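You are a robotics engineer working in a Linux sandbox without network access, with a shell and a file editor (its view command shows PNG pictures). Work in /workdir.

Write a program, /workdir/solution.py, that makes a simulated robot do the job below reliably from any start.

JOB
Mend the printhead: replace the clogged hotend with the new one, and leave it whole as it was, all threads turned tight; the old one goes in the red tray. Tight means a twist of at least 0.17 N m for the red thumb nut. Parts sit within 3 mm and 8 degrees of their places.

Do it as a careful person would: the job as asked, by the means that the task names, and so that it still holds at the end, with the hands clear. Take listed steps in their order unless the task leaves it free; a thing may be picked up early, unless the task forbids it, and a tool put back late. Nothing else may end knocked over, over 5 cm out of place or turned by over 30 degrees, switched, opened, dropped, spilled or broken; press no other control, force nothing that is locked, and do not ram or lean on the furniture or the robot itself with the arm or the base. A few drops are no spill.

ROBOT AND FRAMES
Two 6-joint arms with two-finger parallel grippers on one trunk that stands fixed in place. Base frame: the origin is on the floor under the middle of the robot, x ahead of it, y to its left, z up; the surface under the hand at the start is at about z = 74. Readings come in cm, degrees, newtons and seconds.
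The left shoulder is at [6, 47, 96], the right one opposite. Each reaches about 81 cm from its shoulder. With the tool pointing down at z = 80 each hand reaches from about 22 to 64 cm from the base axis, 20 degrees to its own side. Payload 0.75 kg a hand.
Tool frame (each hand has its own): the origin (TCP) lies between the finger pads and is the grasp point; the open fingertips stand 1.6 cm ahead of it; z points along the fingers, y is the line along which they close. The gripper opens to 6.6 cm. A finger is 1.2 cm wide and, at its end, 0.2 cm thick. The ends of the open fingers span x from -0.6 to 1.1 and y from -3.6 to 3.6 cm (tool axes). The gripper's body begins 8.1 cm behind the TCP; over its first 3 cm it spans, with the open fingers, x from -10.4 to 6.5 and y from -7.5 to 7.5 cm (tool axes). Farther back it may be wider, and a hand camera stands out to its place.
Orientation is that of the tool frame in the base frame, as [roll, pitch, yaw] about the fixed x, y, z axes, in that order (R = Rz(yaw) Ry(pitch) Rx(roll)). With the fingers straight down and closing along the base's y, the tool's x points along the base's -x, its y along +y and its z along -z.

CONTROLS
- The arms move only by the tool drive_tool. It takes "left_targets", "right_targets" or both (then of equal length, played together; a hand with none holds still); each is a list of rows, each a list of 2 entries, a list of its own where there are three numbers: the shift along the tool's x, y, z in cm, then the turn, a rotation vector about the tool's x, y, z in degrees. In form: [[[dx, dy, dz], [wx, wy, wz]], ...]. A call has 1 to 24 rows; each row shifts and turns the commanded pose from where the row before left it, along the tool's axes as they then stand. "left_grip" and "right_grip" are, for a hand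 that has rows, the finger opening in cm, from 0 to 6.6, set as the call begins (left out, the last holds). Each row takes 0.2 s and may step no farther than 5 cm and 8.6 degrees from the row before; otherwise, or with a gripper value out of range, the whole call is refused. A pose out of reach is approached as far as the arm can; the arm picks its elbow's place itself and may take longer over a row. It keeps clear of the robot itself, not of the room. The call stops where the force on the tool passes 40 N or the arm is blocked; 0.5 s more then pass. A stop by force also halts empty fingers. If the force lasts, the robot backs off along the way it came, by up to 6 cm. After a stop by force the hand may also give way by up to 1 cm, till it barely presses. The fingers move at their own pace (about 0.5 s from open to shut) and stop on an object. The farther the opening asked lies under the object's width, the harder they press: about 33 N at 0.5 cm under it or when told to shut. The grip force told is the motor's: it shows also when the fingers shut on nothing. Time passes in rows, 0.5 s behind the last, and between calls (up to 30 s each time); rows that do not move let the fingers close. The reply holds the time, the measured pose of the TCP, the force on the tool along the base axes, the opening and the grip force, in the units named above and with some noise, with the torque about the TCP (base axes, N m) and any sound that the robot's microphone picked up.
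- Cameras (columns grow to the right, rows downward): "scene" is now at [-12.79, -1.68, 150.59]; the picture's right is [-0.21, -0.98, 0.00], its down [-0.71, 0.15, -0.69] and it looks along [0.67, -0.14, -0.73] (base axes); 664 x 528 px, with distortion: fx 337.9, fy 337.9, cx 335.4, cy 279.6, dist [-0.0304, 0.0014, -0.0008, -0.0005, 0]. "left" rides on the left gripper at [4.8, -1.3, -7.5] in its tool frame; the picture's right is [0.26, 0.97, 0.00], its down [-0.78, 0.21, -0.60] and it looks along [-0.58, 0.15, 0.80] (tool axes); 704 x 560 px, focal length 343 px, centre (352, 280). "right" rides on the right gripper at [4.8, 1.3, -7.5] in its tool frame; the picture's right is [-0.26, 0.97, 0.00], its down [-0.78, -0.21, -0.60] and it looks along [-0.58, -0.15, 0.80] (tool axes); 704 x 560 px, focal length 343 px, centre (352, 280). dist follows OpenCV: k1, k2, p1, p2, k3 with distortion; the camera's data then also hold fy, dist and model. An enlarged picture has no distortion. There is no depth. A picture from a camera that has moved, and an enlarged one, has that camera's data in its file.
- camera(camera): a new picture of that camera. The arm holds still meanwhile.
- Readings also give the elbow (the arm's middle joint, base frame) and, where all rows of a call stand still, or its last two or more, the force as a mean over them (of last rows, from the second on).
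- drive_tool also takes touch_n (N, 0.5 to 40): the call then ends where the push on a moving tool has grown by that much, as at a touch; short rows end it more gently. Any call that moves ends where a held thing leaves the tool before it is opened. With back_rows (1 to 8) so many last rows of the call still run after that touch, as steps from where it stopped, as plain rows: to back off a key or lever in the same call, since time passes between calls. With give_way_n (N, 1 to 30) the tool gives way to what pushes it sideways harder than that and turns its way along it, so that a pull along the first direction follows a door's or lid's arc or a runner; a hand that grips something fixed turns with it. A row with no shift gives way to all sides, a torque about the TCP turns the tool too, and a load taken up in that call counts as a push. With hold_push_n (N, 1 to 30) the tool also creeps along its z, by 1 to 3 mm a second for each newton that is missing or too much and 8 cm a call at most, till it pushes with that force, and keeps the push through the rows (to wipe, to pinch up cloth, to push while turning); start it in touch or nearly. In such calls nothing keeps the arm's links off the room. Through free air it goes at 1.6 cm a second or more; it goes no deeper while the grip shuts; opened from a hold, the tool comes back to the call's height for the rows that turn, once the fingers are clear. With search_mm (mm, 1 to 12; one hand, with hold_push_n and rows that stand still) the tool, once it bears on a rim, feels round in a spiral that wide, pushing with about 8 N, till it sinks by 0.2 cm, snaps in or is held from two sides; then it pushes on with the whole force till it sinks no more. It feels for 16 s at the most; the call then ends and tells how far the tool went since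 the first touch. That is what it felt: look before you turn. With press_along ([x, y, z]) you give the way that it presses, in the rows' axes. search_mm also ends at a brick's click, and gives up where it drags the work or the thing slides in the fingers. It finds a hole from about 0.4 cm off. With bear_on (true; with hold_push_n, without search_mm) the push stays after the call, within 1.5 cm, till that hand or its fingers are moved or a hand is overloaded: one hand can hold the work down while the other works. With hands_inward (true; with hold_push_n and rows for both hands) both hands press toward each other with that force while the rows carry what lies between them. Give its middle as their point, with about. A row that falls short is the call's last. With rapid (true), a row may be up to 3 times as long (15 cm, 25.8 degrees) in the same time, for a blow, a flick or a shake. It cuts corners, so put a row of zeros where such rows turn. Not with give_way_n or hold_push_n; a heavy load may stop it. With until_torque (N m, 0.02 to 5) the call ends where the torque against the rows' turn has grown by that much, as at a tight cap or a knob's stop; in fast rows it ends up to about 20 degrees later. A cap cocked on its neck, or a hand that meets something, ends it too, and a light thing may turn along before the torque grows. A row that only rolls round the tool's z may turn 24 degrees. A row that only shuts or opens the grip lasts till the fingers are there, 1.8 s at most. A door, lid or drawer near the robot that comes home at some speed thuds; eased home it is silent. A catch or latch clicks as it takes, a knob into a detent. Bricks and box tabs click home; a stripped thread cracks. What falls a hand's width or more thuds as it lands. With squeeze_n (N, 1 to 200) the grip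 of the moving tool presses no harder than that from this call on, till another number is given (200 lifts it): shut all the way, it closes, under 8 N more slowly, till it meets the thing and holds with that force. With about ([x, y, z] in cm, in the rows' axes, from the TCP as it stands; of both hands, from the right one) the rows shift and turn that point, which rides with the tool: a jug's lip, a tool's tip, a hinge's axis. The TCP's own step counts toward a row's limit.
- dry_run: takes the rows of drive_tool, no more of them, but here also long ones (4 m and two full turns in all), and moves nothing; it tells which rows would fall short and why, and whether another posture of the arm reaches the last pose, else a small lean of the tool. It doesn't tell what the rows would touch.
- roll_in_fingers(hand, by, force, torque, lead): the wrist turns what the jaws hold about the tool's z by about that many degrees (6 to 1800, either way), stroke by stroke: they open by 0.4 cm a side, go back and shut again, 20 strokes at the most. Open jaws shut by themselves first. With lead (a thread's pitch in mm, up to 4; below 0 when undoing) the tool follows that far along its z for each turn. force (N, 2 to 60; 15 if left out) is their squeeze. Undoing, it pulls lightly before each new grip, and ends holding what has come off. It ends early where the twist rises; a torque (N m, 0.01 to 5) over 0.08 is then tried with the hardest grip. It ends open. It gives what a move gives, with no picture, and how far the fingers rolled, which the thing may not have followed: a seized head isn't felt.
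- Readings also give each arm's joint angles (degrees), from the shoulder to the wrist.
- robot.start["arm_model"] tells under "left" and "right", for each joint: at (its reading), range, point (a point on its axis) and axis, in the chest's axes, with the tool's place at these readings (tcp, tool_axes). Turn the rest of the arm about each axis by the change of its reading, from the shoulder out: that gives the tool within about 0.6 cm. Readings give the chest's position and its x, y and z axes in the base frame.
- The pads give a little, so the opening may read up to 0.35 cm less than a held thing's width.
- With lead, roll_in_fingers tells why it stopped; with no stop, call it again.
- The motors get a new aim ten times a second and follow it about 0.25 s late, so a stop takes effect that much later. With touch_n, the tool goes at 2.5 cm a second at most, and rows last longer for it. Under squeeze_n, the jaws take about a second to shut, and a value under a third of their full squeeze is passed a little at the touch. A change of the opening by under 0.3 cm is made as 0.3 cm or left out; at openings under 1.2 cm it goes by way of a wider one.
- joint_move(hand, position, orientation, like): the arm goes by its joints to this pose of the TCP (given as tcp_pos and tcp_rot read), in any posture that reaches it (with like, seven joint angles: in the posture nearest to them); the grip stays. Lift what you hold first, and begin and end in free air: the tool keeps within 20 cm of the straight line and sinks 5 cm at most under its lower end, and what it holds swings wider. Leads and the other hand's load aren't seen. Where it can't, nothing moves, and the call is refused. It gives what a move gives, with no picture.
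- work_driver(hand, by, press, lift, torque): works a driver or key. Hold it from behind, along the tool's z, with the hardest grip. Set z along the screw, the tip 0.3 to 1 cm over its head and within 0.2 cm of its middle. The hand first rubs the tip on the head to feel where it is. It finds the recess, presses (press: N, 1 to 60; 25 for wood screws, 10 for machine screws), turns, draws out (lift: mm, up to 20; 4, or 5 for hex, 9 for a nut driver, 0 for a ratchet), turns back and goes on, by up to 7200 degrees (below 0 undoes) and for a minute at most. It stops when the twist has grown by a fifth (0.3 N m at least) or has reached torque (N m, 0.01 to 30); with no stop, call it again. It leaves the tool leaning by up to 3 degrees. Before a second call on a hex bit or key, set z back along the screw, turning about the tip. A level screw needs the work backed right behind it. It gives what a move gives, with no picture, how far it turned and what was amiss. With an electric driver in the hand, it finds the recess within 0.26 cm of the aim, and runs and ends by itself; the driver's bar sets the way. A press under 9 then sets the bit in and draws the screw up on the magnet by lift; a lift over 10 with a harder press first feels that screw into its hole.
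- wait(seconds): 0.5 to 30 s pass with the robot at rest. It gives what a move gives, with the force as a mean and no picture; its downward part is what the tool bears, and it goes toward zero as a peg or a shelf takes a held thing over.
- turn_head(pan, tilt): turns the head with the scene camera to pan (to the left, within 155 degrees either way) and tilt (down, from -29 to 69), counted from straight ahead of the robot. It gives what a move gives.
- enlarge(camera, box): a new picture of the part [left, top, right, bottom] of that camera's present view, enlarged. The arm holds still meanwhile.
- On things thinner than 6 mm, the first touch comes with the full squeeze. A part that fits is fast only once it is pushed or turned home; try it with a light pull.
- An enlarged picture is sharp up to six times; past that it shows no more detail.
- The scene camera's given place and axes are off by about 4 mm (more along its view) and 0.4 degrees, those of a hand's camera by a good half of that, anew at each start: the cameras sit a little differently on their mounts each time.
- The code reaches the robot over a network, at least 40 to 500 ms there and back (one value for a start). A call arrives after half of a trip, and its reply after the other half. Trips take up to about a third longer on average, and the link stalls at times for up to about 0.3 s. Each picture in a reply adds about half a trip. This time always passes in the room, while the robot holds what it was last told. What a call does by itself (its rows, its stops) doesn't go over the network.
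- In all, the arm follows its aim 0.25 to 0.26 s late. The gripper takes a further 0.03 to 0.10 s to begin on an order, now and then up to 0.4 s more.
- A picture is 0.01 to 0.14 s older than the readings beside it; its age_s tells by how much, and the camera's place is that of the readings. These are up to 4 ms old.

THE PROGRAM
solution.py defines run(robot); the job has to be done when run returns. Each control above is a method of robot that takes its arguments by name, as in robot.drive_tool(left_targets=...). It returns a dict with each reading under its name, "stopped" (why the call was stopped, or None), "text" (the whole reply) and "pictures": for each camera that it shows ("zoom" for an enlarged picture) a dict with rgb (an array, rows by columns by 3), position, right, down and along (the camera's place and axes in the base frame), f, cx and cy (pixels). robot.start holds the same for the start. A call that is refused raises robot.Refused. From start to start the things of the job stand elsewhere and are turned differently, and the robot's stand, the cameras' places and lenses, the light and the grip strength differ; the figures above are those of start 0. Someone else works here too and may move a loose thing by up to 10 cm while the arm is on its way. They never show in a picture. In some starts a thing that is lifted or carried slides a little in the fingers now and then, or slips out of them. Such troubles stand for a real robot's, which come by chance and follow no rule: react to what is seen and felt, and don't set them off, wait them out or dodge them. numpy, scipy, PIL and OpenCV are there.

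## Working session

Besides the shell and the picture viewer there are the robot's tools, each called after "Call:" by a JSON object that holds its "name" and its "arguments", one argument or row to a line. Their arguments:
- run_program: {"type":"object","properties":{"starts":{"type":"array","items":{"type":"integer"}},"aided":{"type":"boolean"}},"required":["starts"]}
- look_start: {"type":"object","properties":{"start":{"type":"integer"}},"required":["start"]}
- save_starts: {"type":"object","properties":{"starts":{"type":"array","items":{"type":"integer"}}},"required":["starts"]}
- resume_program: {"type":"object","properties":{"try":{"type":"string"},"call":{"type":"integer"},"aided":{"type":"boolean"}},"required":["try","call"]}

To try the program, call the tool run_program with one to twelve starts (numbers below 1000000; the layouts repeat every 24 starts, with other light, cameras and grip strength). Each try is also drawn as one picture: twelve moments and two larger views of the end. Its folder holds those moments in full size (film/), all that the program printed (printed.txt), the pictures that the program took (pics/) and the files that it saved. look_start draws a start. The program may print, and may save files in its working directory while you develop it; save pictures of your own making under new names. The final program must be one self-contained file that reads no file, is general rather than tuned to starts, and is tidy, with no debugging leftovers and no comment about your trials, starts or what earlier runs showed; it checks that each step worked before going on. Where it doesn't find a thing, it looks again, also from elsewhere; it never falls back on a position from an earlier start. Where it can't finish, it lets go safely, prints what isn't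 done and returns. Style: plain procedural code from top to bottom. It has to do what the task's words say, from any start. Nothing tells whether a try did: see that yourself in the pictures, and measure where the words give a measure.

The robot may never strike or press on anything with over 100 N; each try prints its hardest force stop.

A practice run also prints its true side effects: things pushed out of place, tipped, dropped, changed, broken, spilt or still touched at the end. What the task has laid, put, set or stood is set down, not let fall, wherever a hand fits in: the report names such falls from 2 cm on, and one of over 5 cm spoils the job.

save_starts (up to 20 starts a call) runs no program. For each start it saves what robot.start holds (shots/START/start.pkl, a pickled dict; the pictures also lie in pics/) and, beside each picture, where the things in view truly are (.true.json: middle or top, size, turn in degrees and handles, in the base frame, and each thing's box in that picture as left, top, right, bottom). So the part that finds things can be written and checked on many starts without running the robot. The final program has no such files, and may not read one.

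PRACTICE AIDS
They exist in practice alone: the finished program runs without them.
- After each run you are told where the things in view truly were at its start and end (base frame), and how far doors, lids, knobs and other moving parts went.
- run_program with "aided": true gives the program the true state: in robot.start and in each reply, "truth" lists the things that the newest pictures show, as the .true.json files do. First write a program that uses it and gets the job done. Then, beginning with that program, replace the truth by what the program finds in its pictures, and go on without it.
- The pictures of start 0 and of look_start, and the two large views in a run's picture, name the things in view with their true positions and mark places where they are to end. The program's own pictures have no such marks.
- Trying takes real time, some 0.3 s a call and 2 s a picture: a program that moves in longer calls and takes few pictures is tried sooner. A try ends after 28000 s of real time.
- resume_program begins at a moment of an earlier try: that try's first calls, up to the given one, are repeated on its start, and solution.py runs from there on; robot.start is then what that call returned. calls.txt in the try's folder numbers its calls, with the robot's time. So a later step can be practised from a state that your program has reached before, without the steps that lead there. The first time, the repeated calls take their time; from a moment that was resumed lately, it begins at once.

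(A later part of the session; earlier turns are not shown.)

```bash
cd /workdir && cat src/f_look.py
```

```text
# ---------------------------------------------------------------- looking

CELL = 0.25
GRID = np.stack(np.meshgrid(np.arange(14, 70, CELL), np.arange(-42, 56, CELL), [TABLE_Z], indexing="ij"), -1)[:, :, 0]


def eye(hand):
    return tool(hand) @ world[hand]["mount"]


def enlarged(camera, whole, points):
    """An enlarged picture round some points, which are given in the camera's frame."""
    size = np.array(whole["rgb"].shape[1::-1], float)
    pixels = np.clip(project(whole, points), 0, size)
    half = size / 2 * np.clip((np.ptp(pixels, axis=0) / size).max(), 1 / 5, 1)
    middle = np.clip((pixels.min(0) + pixels.max(0)) / 2, half, size - half)
    corners = [int(round(v)) for v in np.r_[middle - half, middle + half]]
    return prepare(world["robot"].enlarge(camera=camera, box=corners)["pictures"]["zoom"])


def look(hand, points, margin):
    """A picture by a hand's camera of some points and a margin round them."""
    points = np.concatenate([points + step for step in corners_of(*[(-margin, margin)] * 2, [0])])
    pic = enlarged(hand, world[hand]["lens"], apply(inv(eye(hand)), points))
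    world[hand]["read"] = joints_for(hand, pic["pose"] @ inv(MOUNT[hand]))
    pic.update(hand=hand)
    debug_picture(pic)  # dbg
    return pic


def overview(pan, tilt_down):
    """A picture of the table by the head camera, with the arms out of the way."""
    for hand in SIDE:
        park(hand)
    world["robot"].turn_head(pan=pan, tilt=tilt_down)
    whole = world["robot"].camera(camera="scene")["pictures"]["scene"]
    pic = enlarged("scene", whole, apply(inv(camera_pose(whole)), corners_of((20, 68), (-38, 55), [TABLE_Z])))
    pic.update(hand=None, pose=world["head_camera_error"] @ pic["pose"])
    debug_picture(pic)  # dbg
    return pic


def seen_from(pic):
    return eye(pic["hand"]) if pic["hand"] else pic["pose"]


def on_printhead():
    return [name for name in things if things[name]["on"] == "printhead" and name != "printhead"]


def model_of(name):
    """A thing's model; the printhead's includes the parts that sit on it."""
    mounted = on_printhead() if name == "printhead" else []
    return KINDS[name]["model"] + [solid(apply(things[other]["pose"], part["points"]), part["paint"])
                                   for other in mounted for part in KINDS[other]["model"]]


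def all_but(pic, name):
    """The models and poses in the camera of all else that a picture may show."""
    hand = pic["hand"]
    names = standing(name, *(on_printhead() if name == "printhead" else []))
    names += [held_by(hand)] if hand and held_by(hand) not in (None, name) else []
    scene = [(KINDS[other]["model"], inv(seen_from(pic)) @ place_of(other)) for other in names]
    return scene + ([(finger_model(world[hand]["gap"]), inv(world[hand]["mount"]))] if hand else [])


def calibrate_mount(hand):
    """Find where the camera truly sits from the fingertips in its picture."""
    pic = look(hand, apply(tool(hand), corners_of((-1.5, 2), (-4.5, 4.5), (-1, 2.5))), 0)
    T, share, _ = fit(pic, finger_model(world[hand]["gap"]), inv(MOUNT[hand]), [0.25] * 6, reach=0.7)
    log("mount", hand, gap_between(inv(MOUNT[hand]), T), share)  # dbg
    if share > 0.7:
        world[hand]["mount"] = inv(T)
    return share > 0.7


def head_in_camera(hand, guess):
    return inv(forward(hand, world[hand]["read"] + offsets(hand, guess)) @ world[hand]["mount"]) @ head_pose(guess)


def doubt_head():
    """Forget how well the printhead's place was known."""
    world["doubt"][12:] = world["doubt"][:, 12:] = 0
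    world["doubt"][12:, 12:] = np.diag(HEAD_DOUBT)


def learn_from_head(hand, T, information):
    """Kalman update of the joints' offsets and the printhead's place from its pose T in a hand's camera."""
    noise = inv(information + np.eye(6) * 1e-3) + np.diag(np.square([0.005] * 3 + [0.04] * 3))
    drift = np.diag(np.square([0.03, 0.05, 0.05, 0.08, 0.08, 0.08] * 2 + [0.03, 0.03, 0.1]))
    new = guess = world["guess"]
    for n in range(3):
        expected = head_in_camera(hand, new)
        slopes = np.stack([gap_between(expected, head_in_camera(hand, new + step)) * 100
                           for step in np.eye(15) / 100], axis=1)
        miss = gap_between(expected, T) + slopes @ (new - guess)
        if n == 0 and miss @ inv(slopes @ (world["doubt"] + drift) @ slopes.T + noise) @ miss > 60:
            log("head jumped", miss)  # dbg
            doubt_head()
        doubt = world["doubt"] + drift
        gain = doubt @ slopes.T @ inv(slopes @ doubt @ slopes.T + noise)
        new = guess + gain @ miss
    world.update(guess=new, doubt=(np.eye(15) - gain @ slopes) @ doubt)


def fit_thing(pic, name, T, reach):
    """Fit a thing from a pose T in the camera.

    The printhead is finally fitted without its loose parts.  A nut's lobes are not modelled and its tilt
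    shows poorly, so it keeps its tilt unless that has clearly changed.
    """
    kind, others = KINDS[name], all_but(pic, name)
    if kind is HEAD:
        T = fit(pic, model_of(name), T, [2, 2, 2, 6, 6, 6], others, reach)[0]
        mounted = [(KINDS[other]["model"], T @ things[other]["pose"]) for other in on_printhead()]
        return fit(pic, HEAD["model"], T, [2, 2, 2, 6, 6, 6], others + mounted, 0.15)
    if kind is NUT:
        free = fit(pic, NUT["model"], T, [0.5, 0.5, 0.5, 5, 5, 1], others, reach, within=NUT["within"])
        if norm(gap_between(T, free[0])[3:]) > 6:
            return free
        T = moved_to(T, free[0][:3, 3])
        return fit(pic, NUT["model"], T, [0.5, 0.5, 0.5, 0.05, 0.05, 0.05], others, 0.1, within=NUT["within"])
    return fit(pic, kind["model"], T, [0.5, 0.5, 0.5, 6, 12, 6], others, reach, kind is HOTEND, kind["within"])


def with_depth_of(T, known, within):
    """A shiny part's distance is measured poorly: keep the known one if the part has not moved across the view."""
    sight = T[:3, 3] / norm(T[:3, 3])
    slid = sight * (known[:3, 3] @ sight)
    return moved_to(T, slid) if norm(slid - known[:3, 3]) < within and norm(slid - T[:3, 3]) < 0.6 else T


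def above_table(pic, name, T):
    """A pose that lies too deep in the table is slid back along the line of sight."""
    sight = T[:3, 3] - seen_from(pic)[:3, 3]
    sunk = TABLE_Z - 0.4 - apply(T, points_of(KINDS[name]["model"]))[:, 2].min()
    return shift(*sight / sight[2] * max(sunk, 0)) @ T


def fit_roll(pic, name, T):
    """Only the heater block's edges tell how a hotend is rolled, so all rolls are tried; the known one is favoured."""
    others = all_but(pic, name)
    fits = [fit(pic, HOTEND["model"], T @ turn(y=roll), [0.3, 0.3, 0.3, 3, 4, 3], others, 0.12, True, HOTEND["within"])
            for roll in range(-90, 90, 10)]
    return max(fits, key=lambda f: f[1] - 0.0003 * norm(gap_between(T, f[0])[3:]))


def slipped(pic, name):
    """The likeliest poses in the camera of a held part that has slid or swung between the fingers."""
    kind, pinch, fingers = KINDS[name], tool(pic["hand"]) @ shift(z=1.15), all_but(pic, name)[-1:]
    tried = [pinch @ shift(x, 0, z) @ turn(y=swing) @ inv(pinch) @ place_of(name)
             for swing in range(-105, 106, 15) for x in np.linspace(-1.2, 1.2, 5) for z in np.linspace(-0.5, 1.5, 5)]
    paints = unexplained(pic, kind["model"], fingers)
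    overlaps = [overlap_of(pic, paints, kind["model"], T, kind["size"], fingers) for T in tried]
    return [inv(seen_from(pic)) @ tried[k] for k in np.argsort(overlaps)[-10:]]


def measure(pic, name, place=None):
    """Refine a thing's place (the known one, if none is given) from a hand's picture; tells whether it was there."""
    expected = inv(seen_from(pic)) @ (place_of(name) if place is None else place)
    starts = [(expected, reach, 0.8) for reach in (0.15, 0.5, 1.5)]
    if KINDS[name] is HOTEND and things[name]["on"] == "table":
        starts += [(expected @ shift(x=0.35 * way) @ turn(y=18 * way), 0.15, 0.8) for way in (1, -1)]
    if KINDS[name] is HOTEND:
        starts += [(expected @ shift(y=along), 0.25, 0.68) for along in (0.4, -0.4, 0.8, -0.8)]

    def merit(result):
        return result[1] - min(0.12, 0.08 * norm(gap_between(expected, result[0]) * [1, 1, 1, 0.06, 0.03, 0.06]))

    T, share, information = expected, 0.0, None
    for start, reach, enough in starts:
        if merit((T, share)) < enough - 0.03:
            T, share, information = max((T, share, information), fit_thing(pic, name, start, reach), key=merit)
    if things[name]["on"] in SIDE and merit((T, share)) < 0.6:
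        for start in slipped(pic, name):
            T, share, information = max((T, share, information), fit_thing(pic, name, start, 0.5), key=merit)
    if name == "new hotend" and 0.3 < share < 0.88:
        rolled = fit_roll(pic, name, T)
        if rolled[1] > (share + 0.02 if things[name]["on"] == "table" else max(share + 0.1, 0.75)):
            T, share, information = rolled
    if KINDS[name] is HOTEND and things[name]["on"] == "printhead":
        T = with_depth_of(T, inv(seen_from(pic)) @ head_pose() @ HOMES[name], 0.15)
    elif KINDS[name] is HOTEND and things[name]["on"] in SIDE:
        T = with_depth_of(T, expected, 0.05)
    debug_measure(pic, name, expected, T, share)  # dbg
    if share < 0.5:
        return False
    if name == "printhead":
        learn_from_head(pic["hand"], T, information)
    else:
        note(name, above_table(pic, name, seen_from(pic) @ T), things[name]["on"])
    return True


def resting(name, R, x, y, height=TABLE_Z):
    """The pose of a thing that lies at x, y on a level surface, turned by R."""
    return shift(x, y, height - apply(R, points_of(KINDS[name]["model"]))[:, 2].min()) @ R


def pixel_grid(low, high, counts):
    return np.stack(np.meshgrid(*map(np.linspace, low, high, counts)), -1)


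def unexplained(pic, model, scene):
    """Where a picture has a model's paints, leaving out those of the things in a scene."""
    size = np.array(pic["rgb"].shape[1::-1])
    pixels = pixel_grid((0, 0), size - 1, size // 4)
    paint = cast(scene, rays(pic, pixels.reshape(-1, 2)))[1].reshape(pixels.shape[:2])
    known = np.dstack([paint == k for k in range(len(HUES))]).astype(np.uint8)
    slack = int(0.8 * pic["f"] / (seen_from(pic)[2, 3] - TABLE_Z) / 4) + 1
    wanted = np.isin(list(HUES), [part["paint"] for part in model])
    return pic["paint"] * wanted * (1 - cv2.resize(cv2.dilate(known, np.ones((3, 3)), iterations=slack), size.tolist()))


def patches_of(pic, paint, size):
    """The places on the table with most of a paint within a thing's size."""
    points = GRID + [0, 0, 1.8]
    seen = apply(inv(seen_from(pic)), points)
    pixels = project(pic, seen)
    flat = sample(paint, pixels) * in_picture(pic, pixels) * (seen[..., 2] > 1)
    dense = cv2.GaussianBlur(flat, (0, 0), size / 2 / CELL)
    window = 2 * int(size / CELL) + 1
    peaks = (dense == cv2.dilate(dense, np.ones((window, window)))) & (dense > 0.08)
    return points[peaks][np.argsort(-dense[peaks])][:6]


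def paints_round(pic, paints, model, T, size, others):
    """A coarse grid of pixels round a model at pose T, the paints seen there and those that the model would show."""
    T = inv(seen_from(pic)) @ T
    centre, half = project(pic, T[:3, 3]), 2.4 * size * pic["f"] / max(T[2, 3], 1)
    pixels = pixel_grid(centre - half, centre + half, (60, 60))
    _, paint, owner = (v.reshape(60, 60, 1) for v in cast([(model, T)] + others, rays(pic, pixels.reshape(-1, 2))))
    drawn = (paint == np.arange(len(HUES))) & (owner == 0)
    return pixels, sample(paints, pixels) * in_picture(pic, pixels)[..., None], np.float32(drawn)


def slide_onto(pic, paints, model, T, size):
    """Slide a model over the table, from pose T, to where it covers most of the paints round it."""
    camera, rim = seen_from(pic), 12
    for _ in range(2):
        pixels, seen, drawn = paints_round(pic, paints, model, T, size, [])
        scores = cv2.matchTemplate(cv2.GaussianBlur(seen, (0, 0), 1), drawn[rim:-rim, rim:-rim], cv2.TM_CCORR)
        column, row = cv2.minMaxLoc(scores)[3]
        there, here = rays(pic, pixels[30, 30] + [pixels[row, column] - pixels[rim, rim], (0, 0)]) @ camera[:3, :3].T
        T = shift(*(there / there[2] - here / here[2]) * (TABLE_Z + 1.8 - camera[2, 3])) @ T
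    return T


def overlap_of(pic, paints, model, T, size, others):
    """How well a model at pose T matches the paints round it, from 0 to 1."""
    pixels, seen, drawn = (v[12:-12, 12:-12] for v in paints_round(pic, paints, model, T, size, others))
    drawn = drawn * in_picture(pic, pixels)[..., None]
    return np.minimum(drawn, seen).sum() / (np.maximum(drawn, seen).sum() + 1)


def likeliest(pic, name, paints, spots, rests, height, count):
    """The poses that best cover the paints, of a thing lying at some spots in some ways and turned any way round."""
    model, size, fingers = model_of(name), KINDS[name]["size"], all_but(pic, name)[-1:] if pic["hand"] else []
    tried = [slide_onto(pic, paints, model, resting(name, turn(z=yaw) @ rest, *spot[:2], height), size)
             for spot in spots for rest in rests
             for yaw in range(0, 360, 360 if name in NUTS and abs(rest[2, 2]) > 0.99 else 20)]
    overlaps = np.array([overlap_of(pic, paints, model, T, size, fingers) for T in tried])
    return [tried[k] for k in np.argsort(-overlaps)[:count] if overlaps[k] > 0.3]


def rated(pic, name, paints, guess):
    """Fit a thing from a guess at its pose; returns how well it then matches (0 if too poorly) and the pose."""
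    kind, model, others, camera = KINDS[name], model_of(name), all_but(pic, name), seen_from(pic)
    spread = [1, 1, 1, 5, 5, 12] if pic["hand"] else [1, 1, 0.4, 3, 3, 12]
    T = inv(camera) @ guess
    T, share, _ = fit(pic, model, T, spread, others, 0.8, kind is HOTEND, kind["within"], guess[:3, :3])
    overlap = overlap_of(pic, paints, model, camera @ T, kind["size"], others)
    log("  guess", name, (camera @ T)[:3, 3], heading((camera @ T)[:3, 0]), tilt(camera @ T), overlap, share)  # dbg
    likely = overlap > 0.45 and share > (0.45 if pic["hand"] or kind["size"] > 5 else 0.25)
    return overlap * share * (likely or (pic["hand"] is not None and overlap > 0.3 and share > 0.65)), camera @ T


def locate(pic, name, near):
    """The pose at which a picture shows a thing, lying on the table or else fallen onto something; or None."""
    kind, paints = KINDS[name], unexplained(pic, model_of(name), all_but(pic, name))
    spots = [spot for spot in patches_of(pic, paints[..., PAINTS.index(kind["paint"])], kind["size"])
             if (near is None or norm(spot[:2] - near) < 25) and not (name == "new hotend" and in_tray(spot))]
    guesses = [head_pose() @ HOMES[name]] if name in HOMES and near is not None else []
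    for rest in kind["rests"]:
        guesses += likeliest(pic, name, paints, spots, [rest], TABLE_Z, 3)
    found = [(0.0, None)] + [rated(pic, name, paints, guess) for guess in guesses]
    if pic["hand"] and "tumbles" in kind and max(score for score, _ in found) < 0.55:
        guesses = [guess @ turn(y=roll) for height in (1.2, 3.2)
                   for guess in likeliest(pic, name, paints, spots[:2], kind["tumbles"], TABLE_Z + height, 5)
                   for roll in range(0, 180, 30 if kind is HOTEND else 180)]
        found += [(0.9 * score, place) for score, place in (rated(pic, name, paints, guess) for guess in guesses)]
    return max(found, key=lambda option: option[0])[1]


def search(pic, name, near=None):
    """Look for a lost thing in a picture; tells whether it was found."""
    place = locate(pic, name, near)
    if place is None:
        return False
    if name == "printhead":
        world["guess"][12:] = *place[:2, 3], heading(place[:3, 0])
        doubt_head()
        things[name]["lost"] = False
    else:
        over_head = (abs((inv(head_pose()) @ place)[:2, 3]) < [6.5, 5.8]).all()
        on_top = over_head and name in HOMES and not things["printhead"]["lost"]
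        note(name, above_table(pic, name, place), "printhead" if on_top else "table")
    things[name]["rough"] = True
    return True


def view_from(hand, point, swing, distance=21):
    """Aim a hand's camera at a point, from its shoulder's side but swung round by some angle."""
    use(hand)
    R = turn(z=heading(point - SHOULDER[hand]) + swing) @ STRAIGHT_DOWN @ turn(y=10)
    travel(hand, leaned_in(hand, moved_to(R, point - apply(R @ MOUNT[hand], [0, 0, distance])), point))


def find(name):
    """Look for a thing whose place is not known: by the head camera, then from above by the hands' cameras."""
    last = place_of(name)[:2, 3] if norm(place_of(name)[:2, 3]) else None
    if search(overview(5, 52), name, last):
        return
    spots = [(x, y) for x in (34, 48) for y in (30, 10, -15)]
    for x, y in spots if last is None else [last] + sorted(spots, key=lambda spot: norm(spot - last))[:3]:
        hand, point = "left" if y > 0 else "right", np.array([x, y, TABLE_Z + 2])
        for swing in (0, 80, -80):
            view_from(hand, point, swing, 27)
            if search(look(hand, point[None], 14), name):
                return
    if not search(overview(-10, 58), name):
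        raise GiveUp(f"the {name} is nowhere to be seen")


def see(hand, *names):
    """Measure some things in one picture, searching round about for any that is not where it was."""
    bodies = [body_of(name)[8 if name == "printhead" else 0:] for name in names]
    pic = look(hand, np.concatenate(bodies), 4 if things[names[0]]["rough"] else 0.9)
    for name in names:
        if not things[name]["rough"] and measure(pic, name):
            continue
        if things[name]["on"] == hand:
            raise Mishap(f"the {name} is not seen in the fingers")
        last, allowed = place_of(name)[:3, 3], 15 if things[name]["rough"] else 3
        lose(name)
        if not search(pic, name, last[:2]):
            pic = look(hand, last[None], 14)
            search(pic, name, last[:2])
        if things[name]["lost"] or not measure(pic, name) or norm(place_of(name)[:3, 3] - last) > allowed:
            raise Mishap(f"the {name} is not where it was")
        things[name]["rough"] = False


def nearest_hand(point):
    return min(SIDE, key=lambda hand: norm(point[:2] - SHOULDER[hand][:2]))


def make_sure_of(name):
    """Find a thing if it is lost, and look at it from close by if it has been seen only roughly."""
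    if things[name]["lost"]:
        find(name)
    if things[name]["rough"]:
        point = place_of(name)[:3, 3]
        view_from(nearest_hand(point), point, 0, 19 if KINDS[name]["size"] < 5 else 26)
        see(nearest_hand(point), name)


def take_stock():
    """Look over the table for things that have been moved."""
    pic = overview(5, 52)
    for name in standing(*on_printhead()):
        if any(things[twin]["lost"] and KINDS[twin] is KINDS[name] for twin in things):
            continue
        last = place_of(name)[:2, 3]
        place = locate(pic, name, last)
        if place is not None and 2 < norm(place[:2, 3] - last) < 13:
            log("moved", name, last, place[:2, 3])  # dbg
            search(pic, name, last)


def calibrate(hand):
    """Learn an arm's errors from three views of the printhead."""
    for swing in (0, 55, -55):
        view_from(hand, apply(head_pose(), [0, 0, 4]), swing)
        pic = look(hand, body_of("printhead"), 3)
        place = locate(pic, "printhead", None)
        if (place is not None and norm((place - head_pose())[:2, 3]) > 7) or not (
                measure(pic, "printhead", place) or measure(pic, "printhead")):
            lose("printhead")
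            raise Mishap("the printhead is not where it was")
        things["printhead"]["rough"] = False


def map_table(pic):
    """Mark what unknown things cover and crowd on the table, how far smaller specks are, and where the table ends."""
    seen = apply(inv(pic["pose"]), GRID)
    shade = np.log(sample(pic["smooth"], project(pic, seen)) ** 2 + 0.03)
    edges = np.abs(cv2.GaussianBlur(shade, (0, 0), 0.8) - cv2.GaussianBlur(shade, (0, 0), 1.6)).max(2) > 0.016
    known = cast(all_but(pic, None), (seen / seen[..., 2:]).reshape(-1, 3))[2].reshape(edges.shape) >= 0
    edges &= cv2.dilate(known.astype(np.uint8), np.ones((3, 3)), iterations=int(1.5 / CELL)) == 0
    _, labels, stats, _ = cv2.connectedComponentsWithStats(cv2.dilate(edges.astype(np.uint8), np.ones((3, 3))))
    clutter = edges & (stats[:, 2:4].max(1) * CELL > 4)[labels]
    across = cv2.dilate(edges.astype(np.uint8), np.ones((7, 3)))[:, np.abs(GRID[0, :, 1]) < 30].mean(1)
    edge = np.flatnonzero((across > 0.6) & (GRID[:, 0, 0] < head_pose()[0, 3])).max(initial=3) - 3
    clutter[:edge] = clutter[-1] = clutter[:, 0] = clutter[:, -1] = True
    on_table = clutter & (GRID[..., 0] > GRID[edge, 0, 0] + 4)
    world.update(clutter=clutter | ~in_picture(pic, project(pic, seen)), edge=GRID[edge, 0, 0],
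                 crowded=cv2.dilate(on_table.astype(np.uint8), np.ones((3, 3)), iterations=int(2 / CELL)),
                 to_speck=cv2.distanceTransform(1 - edges.astype(np.uint8), cv2.DIST_L2, 5) * CELL)


def cells_of(points):
    return np.round((points[..., :2] - GRID[0, 0, :2]) / CELL).astype(np.int32)


def room(*but):
    """For each cell of the table, how far it lies from the nearest thing or edge."""
    taken = world["clutter"].astype(np.uint8)
    for name in standing(*but):
        cv2.fillConvexPoly(taken, cv2.convexHull(cells_of(body_of(name))[:, ::-1].copy()), 1)
    return cv2.distanceTransform(1 - taken, cv2.DIST_L2, 5) * CELL


def look_up(cells, points):
    """What a map of the table holds at some points."""
    return cells[tuple(np.clip(cells_of(points), 0, np.array(cells.shape) - 1).T)]
```

```bash
cd /workdir && cat src/g_carry.py
```

```text
# ---------------------------------------------------------------- choosing holds and places

GENTLE, HARDEST = 22, 200
BODY_CORNERS = corners_of((-10.4, 6.5), (-7.5, 7.5), [-12])
GRIPPER_CORNERS = np.r_[BODY_CORNERS, gripper_points(3.2)[ConvexHull(gripper_points(3.2)).vertices]]


def strain(hand, poses, most_lean=58, slack=0):
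    """How awkward each of some tool poses is; infinite where the arm cannot work so."""
    lean = 180 - tilt(poses)
    costs = np.where(lean < most_lean + 3 * slack, (lean / 12) ** 2, np.inf)
    able = np.flatnonzero(np.isfinite(costs))
    if len(able):
        poses = poses[able]
        x, z = (poses[:, k, :3] @ GRIPPER_CORNERS.T + poses[:, k, 3:] for k in (0, 2))
        lowest = z.min(1) - TABLE_Z
        _, shoulder, elbow, roll, pitch, spin = (joints_for(hand, poses) - offsets(hand)).T
        fine = ((lowest > -0.12 - 0.1 * slack) & ~((x < TRUNK_FRONT - 0.3 * slack) & (z < TRUNK_TOP)).any(1)
                & (shoulder < 66 + slack) & (elbow > 42 - 2 * slack) & (elbow < 150) & (abs(roll) < 100)
                & (abs(pitch - 68) < 52 + slack) & (abs(spin) < 168 + 2 * slack))
        costs[able] += np.where(fine, (lowest < 0.1) + np.maximum(52 - elbow, 0) / 10 + (spin / 150) ** 2, np.inf)
        body = np.stack([poses[:, :3, :3] @ corner + poses[:, :3, 3] for corner in BODY_CORNERS], axis=1)
        costs[able] += (look_up(world["crowded"], body) * np.maximum(TABLE_Z + 14 - body.T[2], 0)).max(0)
        for T in world["blocked"]:
            alike = (poses[:, :3, :3] * T[:3, :3]).sum((1, 2)) > 2.9
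            costs[able] += 4 * (alike & (np.linalg.norm(poses[:, :3, 3] - T[:3, 3], axis=1) < 8))
    return costs


def meets(points, *but, margin):
    return any(touches(KINDS[name]["model"], apply(inv(place_of(name)), points), margin) for name in standing(*but))


def hits(T, width, *but, margin=0.2):
    """Whether the gripper, opened for some width, would meet anything at pose T."""
    return meets(apply(T, gripper_points(width + 1)), *but, margin=margin)


def table_places(name, rests=(np.eye(4),)):
    """Poses at which a part can be laid on the table, near by or between the arms, and what speaks against each."""
    free, spots = room(name)[::10, ::10], GRID[::10, ::10, :2]
    need = max(KINDS[name]["size"] + 1.6, 4.3)
    reach = np.sort([np.linalg.norm(spots - shoulder[:2], axis=2) for shoulder in SHOULDER.values()], axis=0)
    to_rim = np.minimum(spots - [world["edge"], GRID[0, 0, 1]], GRID[-1, -1, :2] - spots).min(2)
    costs = (np.linalg.norm(spots - place_of(name)[:2, 3], axis=2) / 10 + np.maximum(need + 1 - free, 0) * 1.5
             + np.maximum(12 - to_rim, 0) * 0.3 + np.maximum(reach[0] - 52, 0) * 0.25
             + np.maximum(KINDS[name]["size"] + 1.5 - world["to_speck"][::10, ::10], 0))
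    usable = (free > need - 1) & (reach[0] < 61) & (reach[0] > 28)
    if not usable.any():
        raise GiveUp(f"there is no room for the {name}")
    best = np.union1d(np.argsort(costs[usable])[:70], np.argsort((costs + reach[1] / 2)[usable])[:20])
    lying = np.array([resting(name, turn(z=yaw) @ rest, 0, 0) for rest in rests for yaw in range(0, 360, 30)])
    poses = np.concatenate([shift(*spot) @ lying for spot in spots[usable][best]])
    return poses, np.repeat(costs[usable][best], len(lying))


def tray_places(name):
    """Poses at which the old hotend lies well inside the tray."""
    poses = [resting(name, turn(z=yaw) @ turn(y=roll), x, y, 0.4)
             for x in (-2.5, 0, 2.5) for y in (-1.2, 0, 1.2) for yaw in range(0, 360, 15) for roll in (0, 90, 180, 270)]
    poses = np.array([T for T in poses if (np.abs(apply(T, points_of(HOTEND["model"]))[:, :2]) < [5.2, 3.7]).all()])
    return place_of("tray") @ poses, np.linalg.norm(poses[:, :2, 3], axis=1) / 5


def home_places(name):
    """Poses at which a part is in its place on the printhead."""
    turns = ([turn(z=yaw) for yaw in range(0, 360, 30)] if name in NUTS
             else [turn()] if name == "cover" else [turn(), turn(y=180)])
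    return head_pose() @ HOMES[name] @ np.array(turns), np.zeros(len(turns))


def best_hold(name, goals, costs, most_lean=58):
    """The hand and hold that suit a part both where it lies and at one of its goals, or None."""
    here, choices, options = place_of(name), KINDS[name]["holds"], []
    if KINDS[name] is HOTEND:
        choices = choices + hotend_holds(gap_between(level(here), here)[4])
    lowered = shift(z=TABLE_Z - body_of(name)[:, 2].min()) if things[name]["on"] == "table" else np.eye(4)
    for hand in SIDE:
        first = strain(hand, lowered @ here @ np.array([hold["pose"] for hold in choices]))
        for k in np.flatnonzero(np.isfinite(first)):
            total = first[k] + choices[k]["price"] + costs + strain(hand, goals @ choices[k]["pose"], most_lean)
            options += [(total[j], hand, k, j) for j in np.argsort(total)[:8] if total[j] < np.inf]
    for _, hand, k, j in sorted(options):
        pose, width = choices[k]["pose"], choices[k]["width"]
        if not hits(here @ pose, width, margin=0.12) and not hits(goals[j] @ pose, width, name, margin=0.12):
            log("hold", name, hand, width, _, "lean", 180 - tilt(here @ pose), 180 - tilt(goals[j] @ pose), goals[j][:3, 3], "tilt", tilt(here), tilt(goals[j]))  # dbg
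            return hand, choices[k]
    return None


def onward_costs(name, stops, goals, costs, most_lean):
    """What it costs to take a part from each of some stops to one of its goals, even if it lies a little askew."""
    best = np.full(len(stops), np.inf)
    goals, costs = goals[np.isfinite(costs)], costs[np.isfinite(costs)]
    for hand in SIDE:
        for hold in KINDS[name]["holds"]:
            last = (costs + strain(hand, goals @ hold["pose"], most_lean)).min(initial=np.inf)
            if last < np.inf:
                best = np.minimum(best, last + hold["price"] + strain(hand, stops @ hold["pose"], slack=-1))
    return best


def plan(name, places, most_lean, visited):
    """The hand and hold for a part, and new spots to lay it down on the way if no hold suits both ends; or None."""
    goals, costs = places(name)
    choice = best_hold(name, goals, costs, most_lean)
    if choice:
        return *choice, None
    stops, prices = table_places(name, KINDS[name]["rests"])
    prices += np.maximum(9 - look_up(room(name), stops[:, :3, 3]), 0) * 0.6
    for spot in visited:
        prices[np.linalg.norm(stops[:, :2, 3] - spot, axis=1) < 3] += 15
    for hop in range(3):
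        goals, costs = stops, prices + onward_costs(name, stops, goals, costs, 58 if hop else most_lean)
        choice = best_hold(name, goals, costs)
        if choice:
            return *choice, (goals, costs)
    return None


def best_goal(hand, name, goals, costs):
    """The goal that suits the way in which a hand holds a part; at the end of the arm's reach it leans a little."""
    way = goals[np.argmin(costs), :2, 3] - SHOULDER[hand][:2]
    for lean in (0, 3, 6):
        leaned = goals.copy()
        leaned[:, :3, :3] = turn(*np.array([way[1], -way[0]]) * lean / norm(way))[:3, :3] @ goals[:, :3, :3]
        tools = leaned @ inv(things[name]["pose"])
        total = costs + np.minimum(strain(hand, tools), strain(hand, tools, slack=3) + 3)
        total += np.abs(joints_for(hand, tools) - world[hand]["read"])[:, 5] / 150
        for j in np.argsort(total)[:min(np.isfinite(total).sum(), 100)]:
            if not hits(tools[j], world[hand]["width"], margin=-0.1):
                return leaned[j]
    raise Mishap(f"the {name} cannot be put in place as it is held")


# ---------------------------------------------------------------- carrying

def with_printhead(name):
    return ("printhead", name) if things[name]["on"] == "printhead" and name != "printhead" else (name,)


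def rise(hand, by, speed=1.0):
    move(hand, leaned_in(hand, shift(z=by) @ tool(hand)), speed=speed)


def check_grip(hand, name):
    if abs(world[hand]["gap"] - world[hand]["width"]) > 0.45:
        world["blocked"].append(tool(hand))
        raise Mishap(f"the fingers missed the {name}")


def hover(hand, name, hold):
    """Look at a thing from behind a hold; tells whether it lies as was thought."""
    use(hand)
    planned = place_of(name)
    travel(hand, planned @ hold["pose"] @ shift(z=-6))
    see(hand, *with_printhead(name))
    step = gap_between(planned, place_of(name))
    return norm(step[:3]) < 1 and norm(step[3:]) < 7


def take_hold(hand, name, hold):
    """Bring the open fingers round a thing and close them; a nut that is off their middle is gripped anew."""
    world[hand]["width"] = hold["width"]
    move(hand, place_of(name) @ hold["pose"] @ shift(z=-3), grip=hold["width"] + 1)
    see(hand, *with_printhead(name))
    target = place_of(name) @ hold["pose"]
    settle(hand, target @ shift(z=-2.2), within=0.2)
    for tries_left in (2, 1, 0):
        settle(hand, target, within=0.08, tries=4, speed=0.7)
        if off_by(hand, target) < 0.35:
            ease_off(hand)
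            grip(hand, 0, squeeze_n=HARDEST if KINDS[name] is HOTEND else GENTLE)
        check_grip(hand, name)
        if name not in NUTS or not tries_left or off_by(hand, target) < 0.19:
            return
        grip(hand, hold["width"] + 1)


def pick_up(hand, name, hold):
    take_hold(hand, name, hold)
    note(name, place_of(name), hand)
    start = tool(hand)
    move(hand, shift(z=1.0) @ start, speed=0.5, free=False)
    move(hand, shift(z=3.2) @ start, speed=0.7)
    see(hand, name)


def release(hand):
    """Open the fingers and draw them back."""
    grip(hand, min(max(world[hand]["width"] + 1, world[hand]["gap"]), 6.6))
    move(hand, leaned_in(hand, tool(hand) @ shift(z=-3.5)), speed=1.0)


def let_go(hand, name, on):
    note(name, place_of(name), on)
    release(hand)


def set_down(hand, name, goals, costs):
    """Lay a held part on the table or in the tray."""
    goal = best_goal(hand, name, goals, costs)
    travel(hand, shift(z=3.2) @ goal @ inv(things[name]["pose"]))
    held = things[name]["pose"]
    seen = measure(look(hand, body_of(name), 0.9), name)
    if norm(gap_between(held, things[name]["pose"])[3:]) > 8:
        goal = best_goal(hand, name, goals, costs)
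        travel(hand, shift(z=3.2) @ goal @ inv(things[name]["pose"]))
    target = goal @ inv(things[name]["pose"])
    move(hand, shift(z=1.4) @ target, speed=1.0, free=seen)
    for height in (0.3, -0.05, -0.4):
        move(hand, shift(z=height) @ target, speed=0.45, free=False)
        if tool(hand)[2, 3] > target[2, 3] + height + 0.45:
            break
    log("set down at", (tool(hand) - target)[:3, 3])  # dbg
    if seen and tool(hand)[2, 3] > target[2, 3] + 1.2:
        cv2.circle(world["clutter"].view(np.uint8), cells_of(goal[:3, 3])[::-1].tolist(), int(5 / CELL), 1, -1)
        raise Mishap(f"something lies under the {name}")
    let_go(hand, name, "table")
    see(hand, name)


def neighbours(name):
    """The things on the table that stand close to a part, the nearest first."""
    gaps = {other: cdist(body_of(name)[:, :2], body_of(other)[:, :2]).min()
            for other in standing(name, *on_printhead())}
    return sorted((other for other in gaps if gaps[other] < 4), key=gaps.get)


def push_out(name):
    """Push a part that no hold fits into the open with the shut fingers; tells whether there was a way to."""
    middle, body, free, options = place_of(name)[:3, 3], body_of(name), room(name), []
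    starts = np.array([shift(*step) @ turn(x=lean) @ turn(z=spin) @ STRAIGHT_DOWN @ shift(-0.35, 0, -1.72)
                       for step in corners_of((-0.7, -1.4), (0, -0.6, 0.6), (-0.4, 0.2))
                       for lean in (0, -20, 20) for spin in (0, 90, 180, 270)])
    for angle in range(0, 360, 15):
        way = turn(z=angle)[:3, 0]
        rooms = np.minimum(look_up(free, middle + np.outer(range(3, 12), way)), 4.5)
        far = 4 + rooms.argmax()
        jams = sum(meets(body + way * step + [0, 0, 0.45], name, margin=-0.05) for step in (0.5, *range(1, far)))
        poses = shift(*middle + way * ((body - middle) @ way).min()) @ turn(z=angle) @ starts
        for hand in SIDE:
            costs = 0.3 * (far + strain(hand, poses) + strain(hand, shift(*way * far) @ poses, slack=2))
            costs += 5 * jams + 4.5 - rooms.max() + np.linalg.norm(starts[:, :3, 3] - starts[0, :3, 3], axis=1)
            options += [(cost, hand, T, way * far) for cost, T in zip(costs, poses) if cost < 25]
    for _, hand, T, push in sorted(options, key=lambda option: option[0]):
        if not hits(T, -1) and not any(hits(shift(*step) @ T, -1, name) for step in np.linspace(0, push, 12)):
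            log("push", hand, _, push, inv(head_pose())[:3, :3] @ push, 180 - tilt(T))  # dbg
            if hover(hand, name, {"pose": inv(place_of(name)) @ T}):
                move(hand, T @ shift(z=-3), grip=0, squeeze_n=GENTLE)
                settle(hand, T @ shift(z=-2), within=0.15, tries=4)
                for target in (T, shift(*push) @ T):
                    move(hand, target, speed=0.5, free=False)
                world["blocked"].append(T)
                ease_off(hand)
                rise(hand, 4)
                lose(name)
            return True
    return False


def fetch(name, places, most_lean=58, may_clear=True):
    """Pick a part up with a hold that suits one of its places, moving aside what is in the way; returns the hand."""
    visited = []
    for _ in range(10):
        make_sure_of(name)
        for other in neighbours(name):
            make_sure_of(other)
        choice = plan(name, places, most_lean, visited)
        if not choice:
            loose = [other for other in neighbours(name) if may_clear and "holds" in KINDS[other]]
            if loose:
                set_down(fetch(loose[0], table_places, may_clear=False), loose[0], *table_places(loose[0]))
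            elif not push_out(name):
                lose(name)
                raise Mishap(f"no hand can take the {name} to its place")
            continue
        hand, hold, stop = choice
        if hover(hand, name, hold):
            visited.append(place_of(name)[:2, 3])
            pick_up(hand, name, hold)
            if stop is None:
                return hand
            set_down(hand, name, *stop)
    raise Mishap(f"the {name} could not be taken the right way")


def miss_of(name):
    """The step from a part's place on the printhead to where it is, without turns that make no difference."""
    step = min((gap_between(goal, place_of(name)) for goal in home_places(name)[0]), key=lambda step: norm(step[3:]))
    off = apply(inv(head_pose() @ HOMES[name]), place_of(name)[:3, 3])
    return np.r_[off, step[3:5], 0 if name in NUTS else step[5]]


def seated(name):
    miss = miss_of(name)
    return name in standing() and norm(miss[:3]) < 0.24 and norm(miss[3:]) < 6.5


def line_up(hand, name, target_for, height):
    """Hold a part at some height over its place, and correct by sight till it is right above it."""
    for _ in range(3):
        settle(hand, shift(z=height) @ target_for(), speed=1.0)
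        see(hand, "printhead", name)
        if off_by(hand, shift(z=height) @ target_for()) < 0.1:
            break


def lower_onto(hand, target):
    """Steer down to a pose in short steps, which press only lightly where they are held up."""
    lead, held_up = np.zeros(2), 0
    while held_up < 6:
        height = tool(hand)[2, 3] - target[2, 3]
        feel = 0.12 * (held_up > 1) * (-1) ** held_up * head_pose()[:2, 1]
        move(hand, shift(*lead + feel, max(height - 0.5, -0.4)) @ target, speed=0.3, free=False)
        if height < 0.25:
            break
        lead = np.clip(lead + 0.5 * ((target - tool(hand))[:2, 3] + feel), -0.3, 0.3)
        held_up += tool(hand)[2, 3] - target[2, 3] > height - 0.15


def mount(name):
    """Put the new hotend or the cover in its place."""
    make_sure_of("printhead")
    make_sure_of(name)
    if seated(name):
        return
    hand = fetch(name, home_places)

    def target():
        return best_goal(hand, name, *home_places(name)) @ inv(things[name]["pose"])

    travel(hand, shift(z=5.5) @ target())
    see(hand, "printhead", name)
    checkpoint("over " + name)  # dbg
    for _ in range(4):
        line_up(hand, name, target, 2.0 if name == "cover" else 1.6)
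        lower_onto(hand, target())
        see(hand, "printhead", name)
        if norm(miss_of(name)[:3]) < 0.3:
            break
        move(hand, shift(z=2.0) @ tool(hand), speed=0.5, free=False)
    else:
        raise Mishap(f"the {name} does not go into its place")
    let_go(hand, name, "printhead")
    see(hand, "printhead", name)
    if not seated(name):
        raise Mishap(f"the {name} does not sit right")


def lay_aside(name):
    """Take a part off the printhead and stand it on the table."""
    make_sure_of(name)
    if things[name]["on"] != "table":
        set_down(fetch(name, table_places), name, *table_places(name))


def scrap(name):
    """Lay the old hotend in the tray."""
    for thing in ("tray", name):
        if things[thing]["lost"]:
            find(thing)
    if in_tray(body_of(name)):
        return
    make_sure_of("tray")
    make_sure_of(name)
    if in_tray(place_of(name)[:3, 3]) and not best_hold(name, *tray_places(name)):
        print(f"The {name} lies in the tray but leans on its rim, where the fingers do not get round it.")
        return
    hand = fetch(name, tray_places)
    travel(hand, shift(z=7) @ best_goal(hand, name, *tray_places(name)) @ inv(things[name]["pose"]))
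    see(hand, "tray", name)
    set_down(hand, name, *tray_places(name))
    if not in_tray(body_of(name)):
        raise Mishap(f"the {name} is not inside the tray")
```

```bash
cd /workdir && cat src/h_drag.py src/i_nuts.py src/j_job.py
```

```text
# ---------------------------------------------------------------- dragging the printhead

UPRIGHT_REACH = 57.3
FOOTPRINT = np.concatenate([corners_of(np.linspace(-6.5, 6.5, 14), (-5.8, 5.8), [0]),
                            corners_of((-6.5, 6.5), np.linspace(-5.8, 5.8, 12), [0])])


def handles():
    """Holds by which the printhead can be dragged: the cover's body, its fan or, with the cover off, a stud's post."""
    if seated("cover"):
        return [dict(hold, pose=HOMES["cover"] @ hold["pose"]) for hold in COVER["holds"] if hold["width"] > 2]
    return [hold for x, y in STUDS for hold in holds((x, y, 3.8), 1.55, range(0, 360, 30), most_lean=32)]


def mark_first_place():
    """Remember where the printhead stood when it was first taken hold of."""
    if world["stood"] is None:
        world["stood"] = head_pose()


def drag(goals, costs):
    """Slide the printhead to the best of some poses that it has a clear way to; tells whether there was one."""
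    start, free = head_pose(), room("printhead", *on_printhead())

    def clearance(T):
        return look_up(free, np.linspace(apply(start, FOOTPRINT), apply(T, FOOTPRINT), 12)).min()

    costs = costs + 4 * np.maximum(min(clearance(start), 1.5) - np.array([clearance(T) for T in goals]), 0)
    options = []
    for hand in SIDE:
        for hold in handles():
            first = strain(hand, (start @ hold["pose"])[None], 35, slack=1)[0]
            if first < np.inf and not hits(start @ hold["pose"], hold["width"]):
                total = costs + 0.2 * (first + strain(hand, goals @ hold["pose"], 35, slack=1))
                options.append((total.min(), hand, hold, goals[total.argmin()]))
    cost, hand, hold, goal = min(options, key=lambda option: option[0], default=[np.inf] * 4)
    if cost == np.inf:
        return False
    log("drag", hand, hold["width"], "lean", 180 - tilt(hold["pose"]), "by", (goal - start)[:3, 3], "clear", clearance(start), clearance(goal), cost)  # dbg
    if not hover(hand, "printhead", hold):
        return True
    take_hold(hand, "printhead", hold)
    mark_first_place()
    grasp, lag = inv(head_pose()) @ tool(hand), np.zeros(2)
    for _ in range(3):
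        move(hand, shift(*lag) @ goal @ grasp, speed=0.5, free=False)
        short = (goal @ grasp - tool(hand))[:2, 3]
        lag = np.clip(lag + 0.8 * short, -2.5, 2.5)
        if norm(short) < 0.6:
            break
    reached = tool(hand) @ inv(grasp)
    world["guess"][12:] = *reached[:2, 3], heading(reached[:3, 0])
    doubt_head()
    ease_off(hand)
    release(hand)
    see(hand, "printhead")
    return True


def beyond_reach(T):
    """How far the studs of a printhead at pose T lie beyond where a hand can work from straight above."""
    studs = apply(T, [(x, y, 0) for x, y in STUDS])
    return max(norm((stud - SHOULDER[nearest_hand(stud)])[:2]) for stud in studs) - UPRIGHT_REACH


def bring_in_reach():
    make_sure_of("printhead")
    for _ in range(4):
        if beyond_reach(head_pose()) < 0:
            return
        steps = [step for step in corners_of(np.arange(-12, 3), np.arange(-12, 13), [0])
                 if beyond_reach(shift(*step) @ head_pose()) < -1]
        goals = np.array([shift(*step) @ head_pose() for step in steps])
        if not steps or not drag(goals, np.linalg.norm(steps, axis=1) / 2):
            break
    if beyond_reach(head_pose()) > 1:
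        raise GiveUp("the printhead cannot be brought within reach")


def put_back():
    """Slide and turn the printhead back to where it stood, as far as a hand reaches."""
    make_sure_of("printhead")
    mark_first_place()
    parts = np.linspace(1, 0.3, 15)
    for most_shift, most_turn in ((2.8, 12), (2.8, 12), (3.5, 18), (4.3, 24)):
        step = gap_between(head_pose(), world["stood"])
        if norm(step[:3]) < most_shift and abs(step[5]) < most_turn:
            return
        goals = np.array([nudge(head_pose(), step * part) for part in parts])
        drag(goals, (1 - parts) * (norm(step[:3]) * 2 + abs(step[5]) / 3))
    raise Mishap("the printhead does not go back to where it stood")


# ---------------------------------------------------------------- the nuts

STROKE = 163
NUT_WIDTH = 2.25
NUT_HOLD = shift(z=1.82) @ STRAIGHT_DOWN
PER_STROKE = 2 * STROKE / 360 * THREAD_PITCH
TIGHT, TWIST_PER_DEGREE = 0.27, 0.011


def on_stud(hand, name, height, spin):
    """The tool's pose for a nut that stands at some height over its seat."""
    return with_spin(hand, head_pose() @ HOMES[name] @ shift(z=height) @ NUT_HOLD, spin)


def sits_on_stud(name):
    miss = miss_of(name)
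    return norm(miss[:2]) < 0.3 and abs(miss[2]) < THREAD_LENGTH + 0.3 and norm(miss[3:]) < 8


def come_over_nut(name, way):
    """Bring a hand over a nut on its stud, wound up for a stroke that does it up (way 1) or undoes it (-1)."""
    hand = nearest_hand(place_of(name)[:3, 3])
    first = way * STROKE * SIDE[hand]
    use(hand)
    travel(hand, on_stud(hand, name, 4.5, world[hand]["read"][5]))
    spin_to(hand, first, grip=NUT_WIDTH + 1)
    see(hand, "printhead", name)
    if beyond_reach(head_pose()) > 1:
        raise Mishap("the printhead is out of reach")
    settle(hand, on_stud(hand, name, miss_of(name)[2] + 2, first), within=0.2)
    world[hand]["width"] = NUT_WIDTH
    return hand


def wind_up(hand, name, spin):
    """Let go of a nut, roll the wrist back and bring the fingers round it anew; returns its height over its seat."""
    if abs(world[hand]["read"][5] - spin) > 5 or world[hand]["gap"] < NUT_WIDTH + 0.4:
        move(hand, shift(z=1.7) @ tool(hand), speed=1.0, wait=True, grip=NUT_WIDTH + 1)
        spin_to(hand, spin)
    see(hand, "printhead", name)
    if not sits_on_stud(name):
        raise Mishap(f"the {name} is not on its stud")
    settle(hand, on_stud(hand, name, miss_of(name)[2] + 1.6, spin), within=0.25, tries=4)
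    settle(hand, on_stud(hand, name, miss_of(name)[2], spin), within=0.1, tries=4, speed=0.7)
    return miss_of(name)[2]


def clear_of_stud(hand, name):
    """Whether a picture shows a held nut above its thread; if it were still on, the printhead would hang from it."""
    pic = look(hand, body_of("printhead"), 0.9)
    T, share, _ = fit_thing(pic, "printhead", inv(eye(hand)) @ head_pose(), 1.0)
    height = (inv(world[hand]["mount"] @ T @ HOMES[name]) @ things[name]["pose"])[2, 3]
    log("clear of stud", height, share)  # dbg
    return share > 0.5 and height > THREAD_LENGTH + 0.25


def comes_off(hand, name):
    """Pull lightly at a gripped nut; if it stays, it is left to its thread."""
    start = tool(hand)
    note(name, place_of(name), hand)
    for pull in (0.9, 1.5):
        move(hand, shift(z=pull) @ start, speed=0.4, free=False)
        risen = tool(hand)[2, 3] - start[2, 3]
        log("pull", risen)  # dbg
        if risen > 0.6 and clear_of_stud(hand, name):
            return True
        if risen < 0.12:
            break
    move(hand, shift(z=-0.1) @ start, speed=0.5, free=False)
    ease_off(hand)
    note(name, place_of(name), "printhead")
    return False


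def unscrew(name):
    """Take a nut off its stud and stand it on the table."""
    bring_in_reach()
    make_sure_of(name)
    if not sits_on_stud(name):
        return lay_aside(name)
    hand = come_over_nut(name, -1)
    last, height = STROKE * SIDE[hand], 0.0
    for _ in range(12):
        height = max(height, wind_up(hand, name, -last) - 0.1) + PER_STROKE
        spin_to(hand, last, grip=0, squeeze_n=HARDEST)
        check_grip(hand, name)
        mark_first_place()
        if height > THREAD_LENGTH - 0.03 and comes_off(hand, name):
            break
    else:
        raise Mishap(f"the {name} does not come off")
    rise(hand, 1.5, speed=0.7)
    checkpoint("off " + name)  # dbg
    set_down(hand, name, *table_places(name))


def start_nut(name):
    """Set a nut on its stud and turn it till the thread has caught; returns the hand."""
    hand = fetch(name, home_places, most_lean=3)
    first = STROKE * SIDE[hand]

    def offset():
        return apply(things[name]["pose"], [0, 0, -1.15]) - apply(inv(NUT_HOLD), [0, 0, -1.15])

    def target():
        if norm(offset()[:2]) > 0.25 or abs(offset()[2]) > 0.5 or tilt(things[name]["pose"]) < 174:
            raise Mishap(f"the {name} has shifted in the fingers")
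        return on_stud(hand, name, THREAD_LENGTH, first) @ shift(*-offset())

    travel(hand, on_stud(hand, name, 3.2, world[hand]["read"][5]))
    for _ in range(4):
        spin_to(hand, first)
        see(hand, "printhead", name)
        line_up(hand, name, target, 0.7)
        log("in hand", offset(), 180 - tilt(things[name]["pose"]))  # dbg
        checkpoint("over " + name)  # dbg
        move(hand, shift(z=-0.45) @ target(), speed=0.3, free=False)
        log("bears at", miss_of(name))  # dbg
        spin_to(hand, -first, until_torque=0.12)
        if not comes_off(hand, name):
            return hand
    raise Mishap(f"the {name} does not catch its thread")


def turn_till_tight(hand, last, idle):
    """Turn a nut on in short steps up to the stroke's end, watching the twist; tells whether it came tight.

    The hand bears down so that the printhead does not turn along.  idle gathers the twists felt so far, most of
    which show only the wrist's own friction.
    """
    twists, loaded = [TIGHT - 0.05], 0
    while abs(last - world[hand]["read"][5]) > 4 and twists[-1] < TIGHT and loaded < 4:
        if twists[-1] > 0.1:
            move(hand, shift(z=-0.8) @ tool(hand), free=False)
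        step = min(np.clip((TIGHT + 0.04 - twists[-1]) / TWIST_PER_DEGREE, 5, 23), abs(last - world[hand]["read"][5]))
        spin_to(hand, world[hand]["read"][5] + np.sign(last) * step)
        idle.append(world[hand]["twist"])
        twists.append(idle[-1] - np.clip(np.median(idle), 0, 0.1))
        loaded = loaded + 1 if twists[-1] > 0.13 else 0
    ease_off(hand)
    if loaded: log("twists", np.array(twists[-4:]))  # dbg
    return twists[-1] >= TIGHT or (loaded == 4 and np.mean(twists[-3:]) > 0.21)


def screw_on(name):
    """Put a nut on its stud and turn it tight."""
    bring_in_reach()
    make_sure_of(name)
    if sits_on_stud(name):
        hand, height = come_over_nut(name, 1), miss_of(name)[2]
    else:
        hand, height = start_nut(name), THREAD_LENGTH - PER_STROKE
    first, idle = STROKE * SIDE[hand], [0.0]
    for _ in range(12):
        height += 0.3 * (wind_up(hand, name, first) - height)
        log("height", height)  # dbg
        if height > PER_STROKE + 0.15:
            spin_to(hand, -first, grip=0, squeeze_n=HARDEST, until_torque=0.12)
            idle.append(world[hand]["twist"])
        else:
            grip(hand, 0, squeeze_n=HARDEST)
        check_grip(hand, name)
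        if turn_till_tight(hand, -first, idle):
            break
        height -= PER_STROKE
    else:
        raise Mishap(f"the {name} does not come tight")
    release(hand)
    see(hand, "printhead", name)
    if min(height, miss_of(name)[2]) > 0.25:
        unscrew(name)
        raise Mishap(f"the {name} jammed before it was home")


# ---------------------------------------------------------------- the job

def get_ready(hand):
    park(hand)
    grip(hand, 6.6)
    calibrate_mount(hand)
    if things["printhead"]["lost"]:
        find("printhead")
    calibrate(hand)


def survey():
    """Match the head camera to the hands, and find the other things and the free room on the table."""
    pic = overview(5, 52)
    place = locate(pic, "printhead", None)
    if place is not None and norm((head_pose() - place)[:2, 3]) < 6:
        error = shift(*(head_pose() - place)[:2, 3])
        log("head camera", error[:2, 3])  # dbg
        pic["pose"], world["head_camera_error"] = error @ pic["pose"], error @ world["head_camera_error"]
    wanted = [name for name in ("printhead", "tray", "new hotend") if things[name]["lost"]]
    for name in [name for name in wanted if not search(pic, name)]:
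        find(name)
    map_table(pic)


def check_tray():
    """Look once more whether the old hotend lies in the tray."""
    lose("tray")
    lose("old hotend")
    scrap("old hotend")


def free_hands():
    """Put down what is held, or leave it where it sits on the printhead, and draw the hands up."""
    for hand in SIDE:
        name = held_by(hand)
        if name and (sits_on_stud(name) if name in NUTS else norm(miss_of(name)[:3]) < 0.4):
            let_go(hand, name, "printhead")
        elif name:
            move(hand, leaned_in(hand, shift(z=2) @ tool(hand)), speed=0.7, free=False)
            goals, costs = table_places(name, KINDS[name]["rests"])
            anyhow, prices = table_places(name, [STRAIGHT_DOWN @ moved_to(things[name]["pose"], 0)])
            set_down(hand, name, np.r_[goals, anyhow], np.r_[costs, prices + 8])
        elif tool(hand)[2, 3] < TABLE_Z + 12:
            ease_off(hand)
            release(hand)


def persist(step, *arguments):
    """Do a step, and after a mishap begin it anew from how things then stand."""
    for attempt in range(12):
        try:
            if attempt:
                free_hands()
                take_stock()
            return step(*arguments)
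        except (Mishap, world["robot"].Refused) as mishap:
            print(f"Trying again: {mishap}.")
            log("MISHAP", mishap, traceback.format_exc())  # dbg
    raise GiveUp("it went wrong too often")


STEPS = [("get the right hand ready", get_ready, "right"), ("get the left hand ready", get_ready, "left"),
         ("find the things", survey),
         ("take off the first nut", unscrew, NUTS[0]), ("take off the second nut", unscrew, NUTS[1]),
         ("take off the cover", lay_aside, "cover"), ("put the old hotend in the tray", scrap, "old hotend"),
         ("fit the new hotend", mount, "new hotend"), ("fit the cover", mount, "cover"),
         ("tighten the first nut", screw_on, NUTS[0]), ("tighten the second nut", screw_on, NUTS[1]),
         ("put the printhead back", put_back), ("check the tray", check_tray)]


def run(robot):
    robot = debug_begin(robot)[0]  # dbg
    begin(robot)
    for done, (_, step, *arguments) in enumerate(STEPS):
        if debug_skip(done): continue  # dbg
        try:
            persist(step, *arguments)
        except GiveUp as trouble:
            log("GIVEUP", traceback.format_exc())  # dbg
            print(f"Stopped: {trouble}. Not done: {', '.join(words for words, *_ in STEPS[done:])}.")
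            break
        checkpoint("step%d" % (done + 1), done + 1)  # dbg
    else:
        print("The printhead is mended.")
    try:
        persist(free_hands)
        for hand in SIDE:
            persist(park, hand)
    except GiveUp as trouble:
        print(f"The hands could not be drawn clear: {trouble}.")
```

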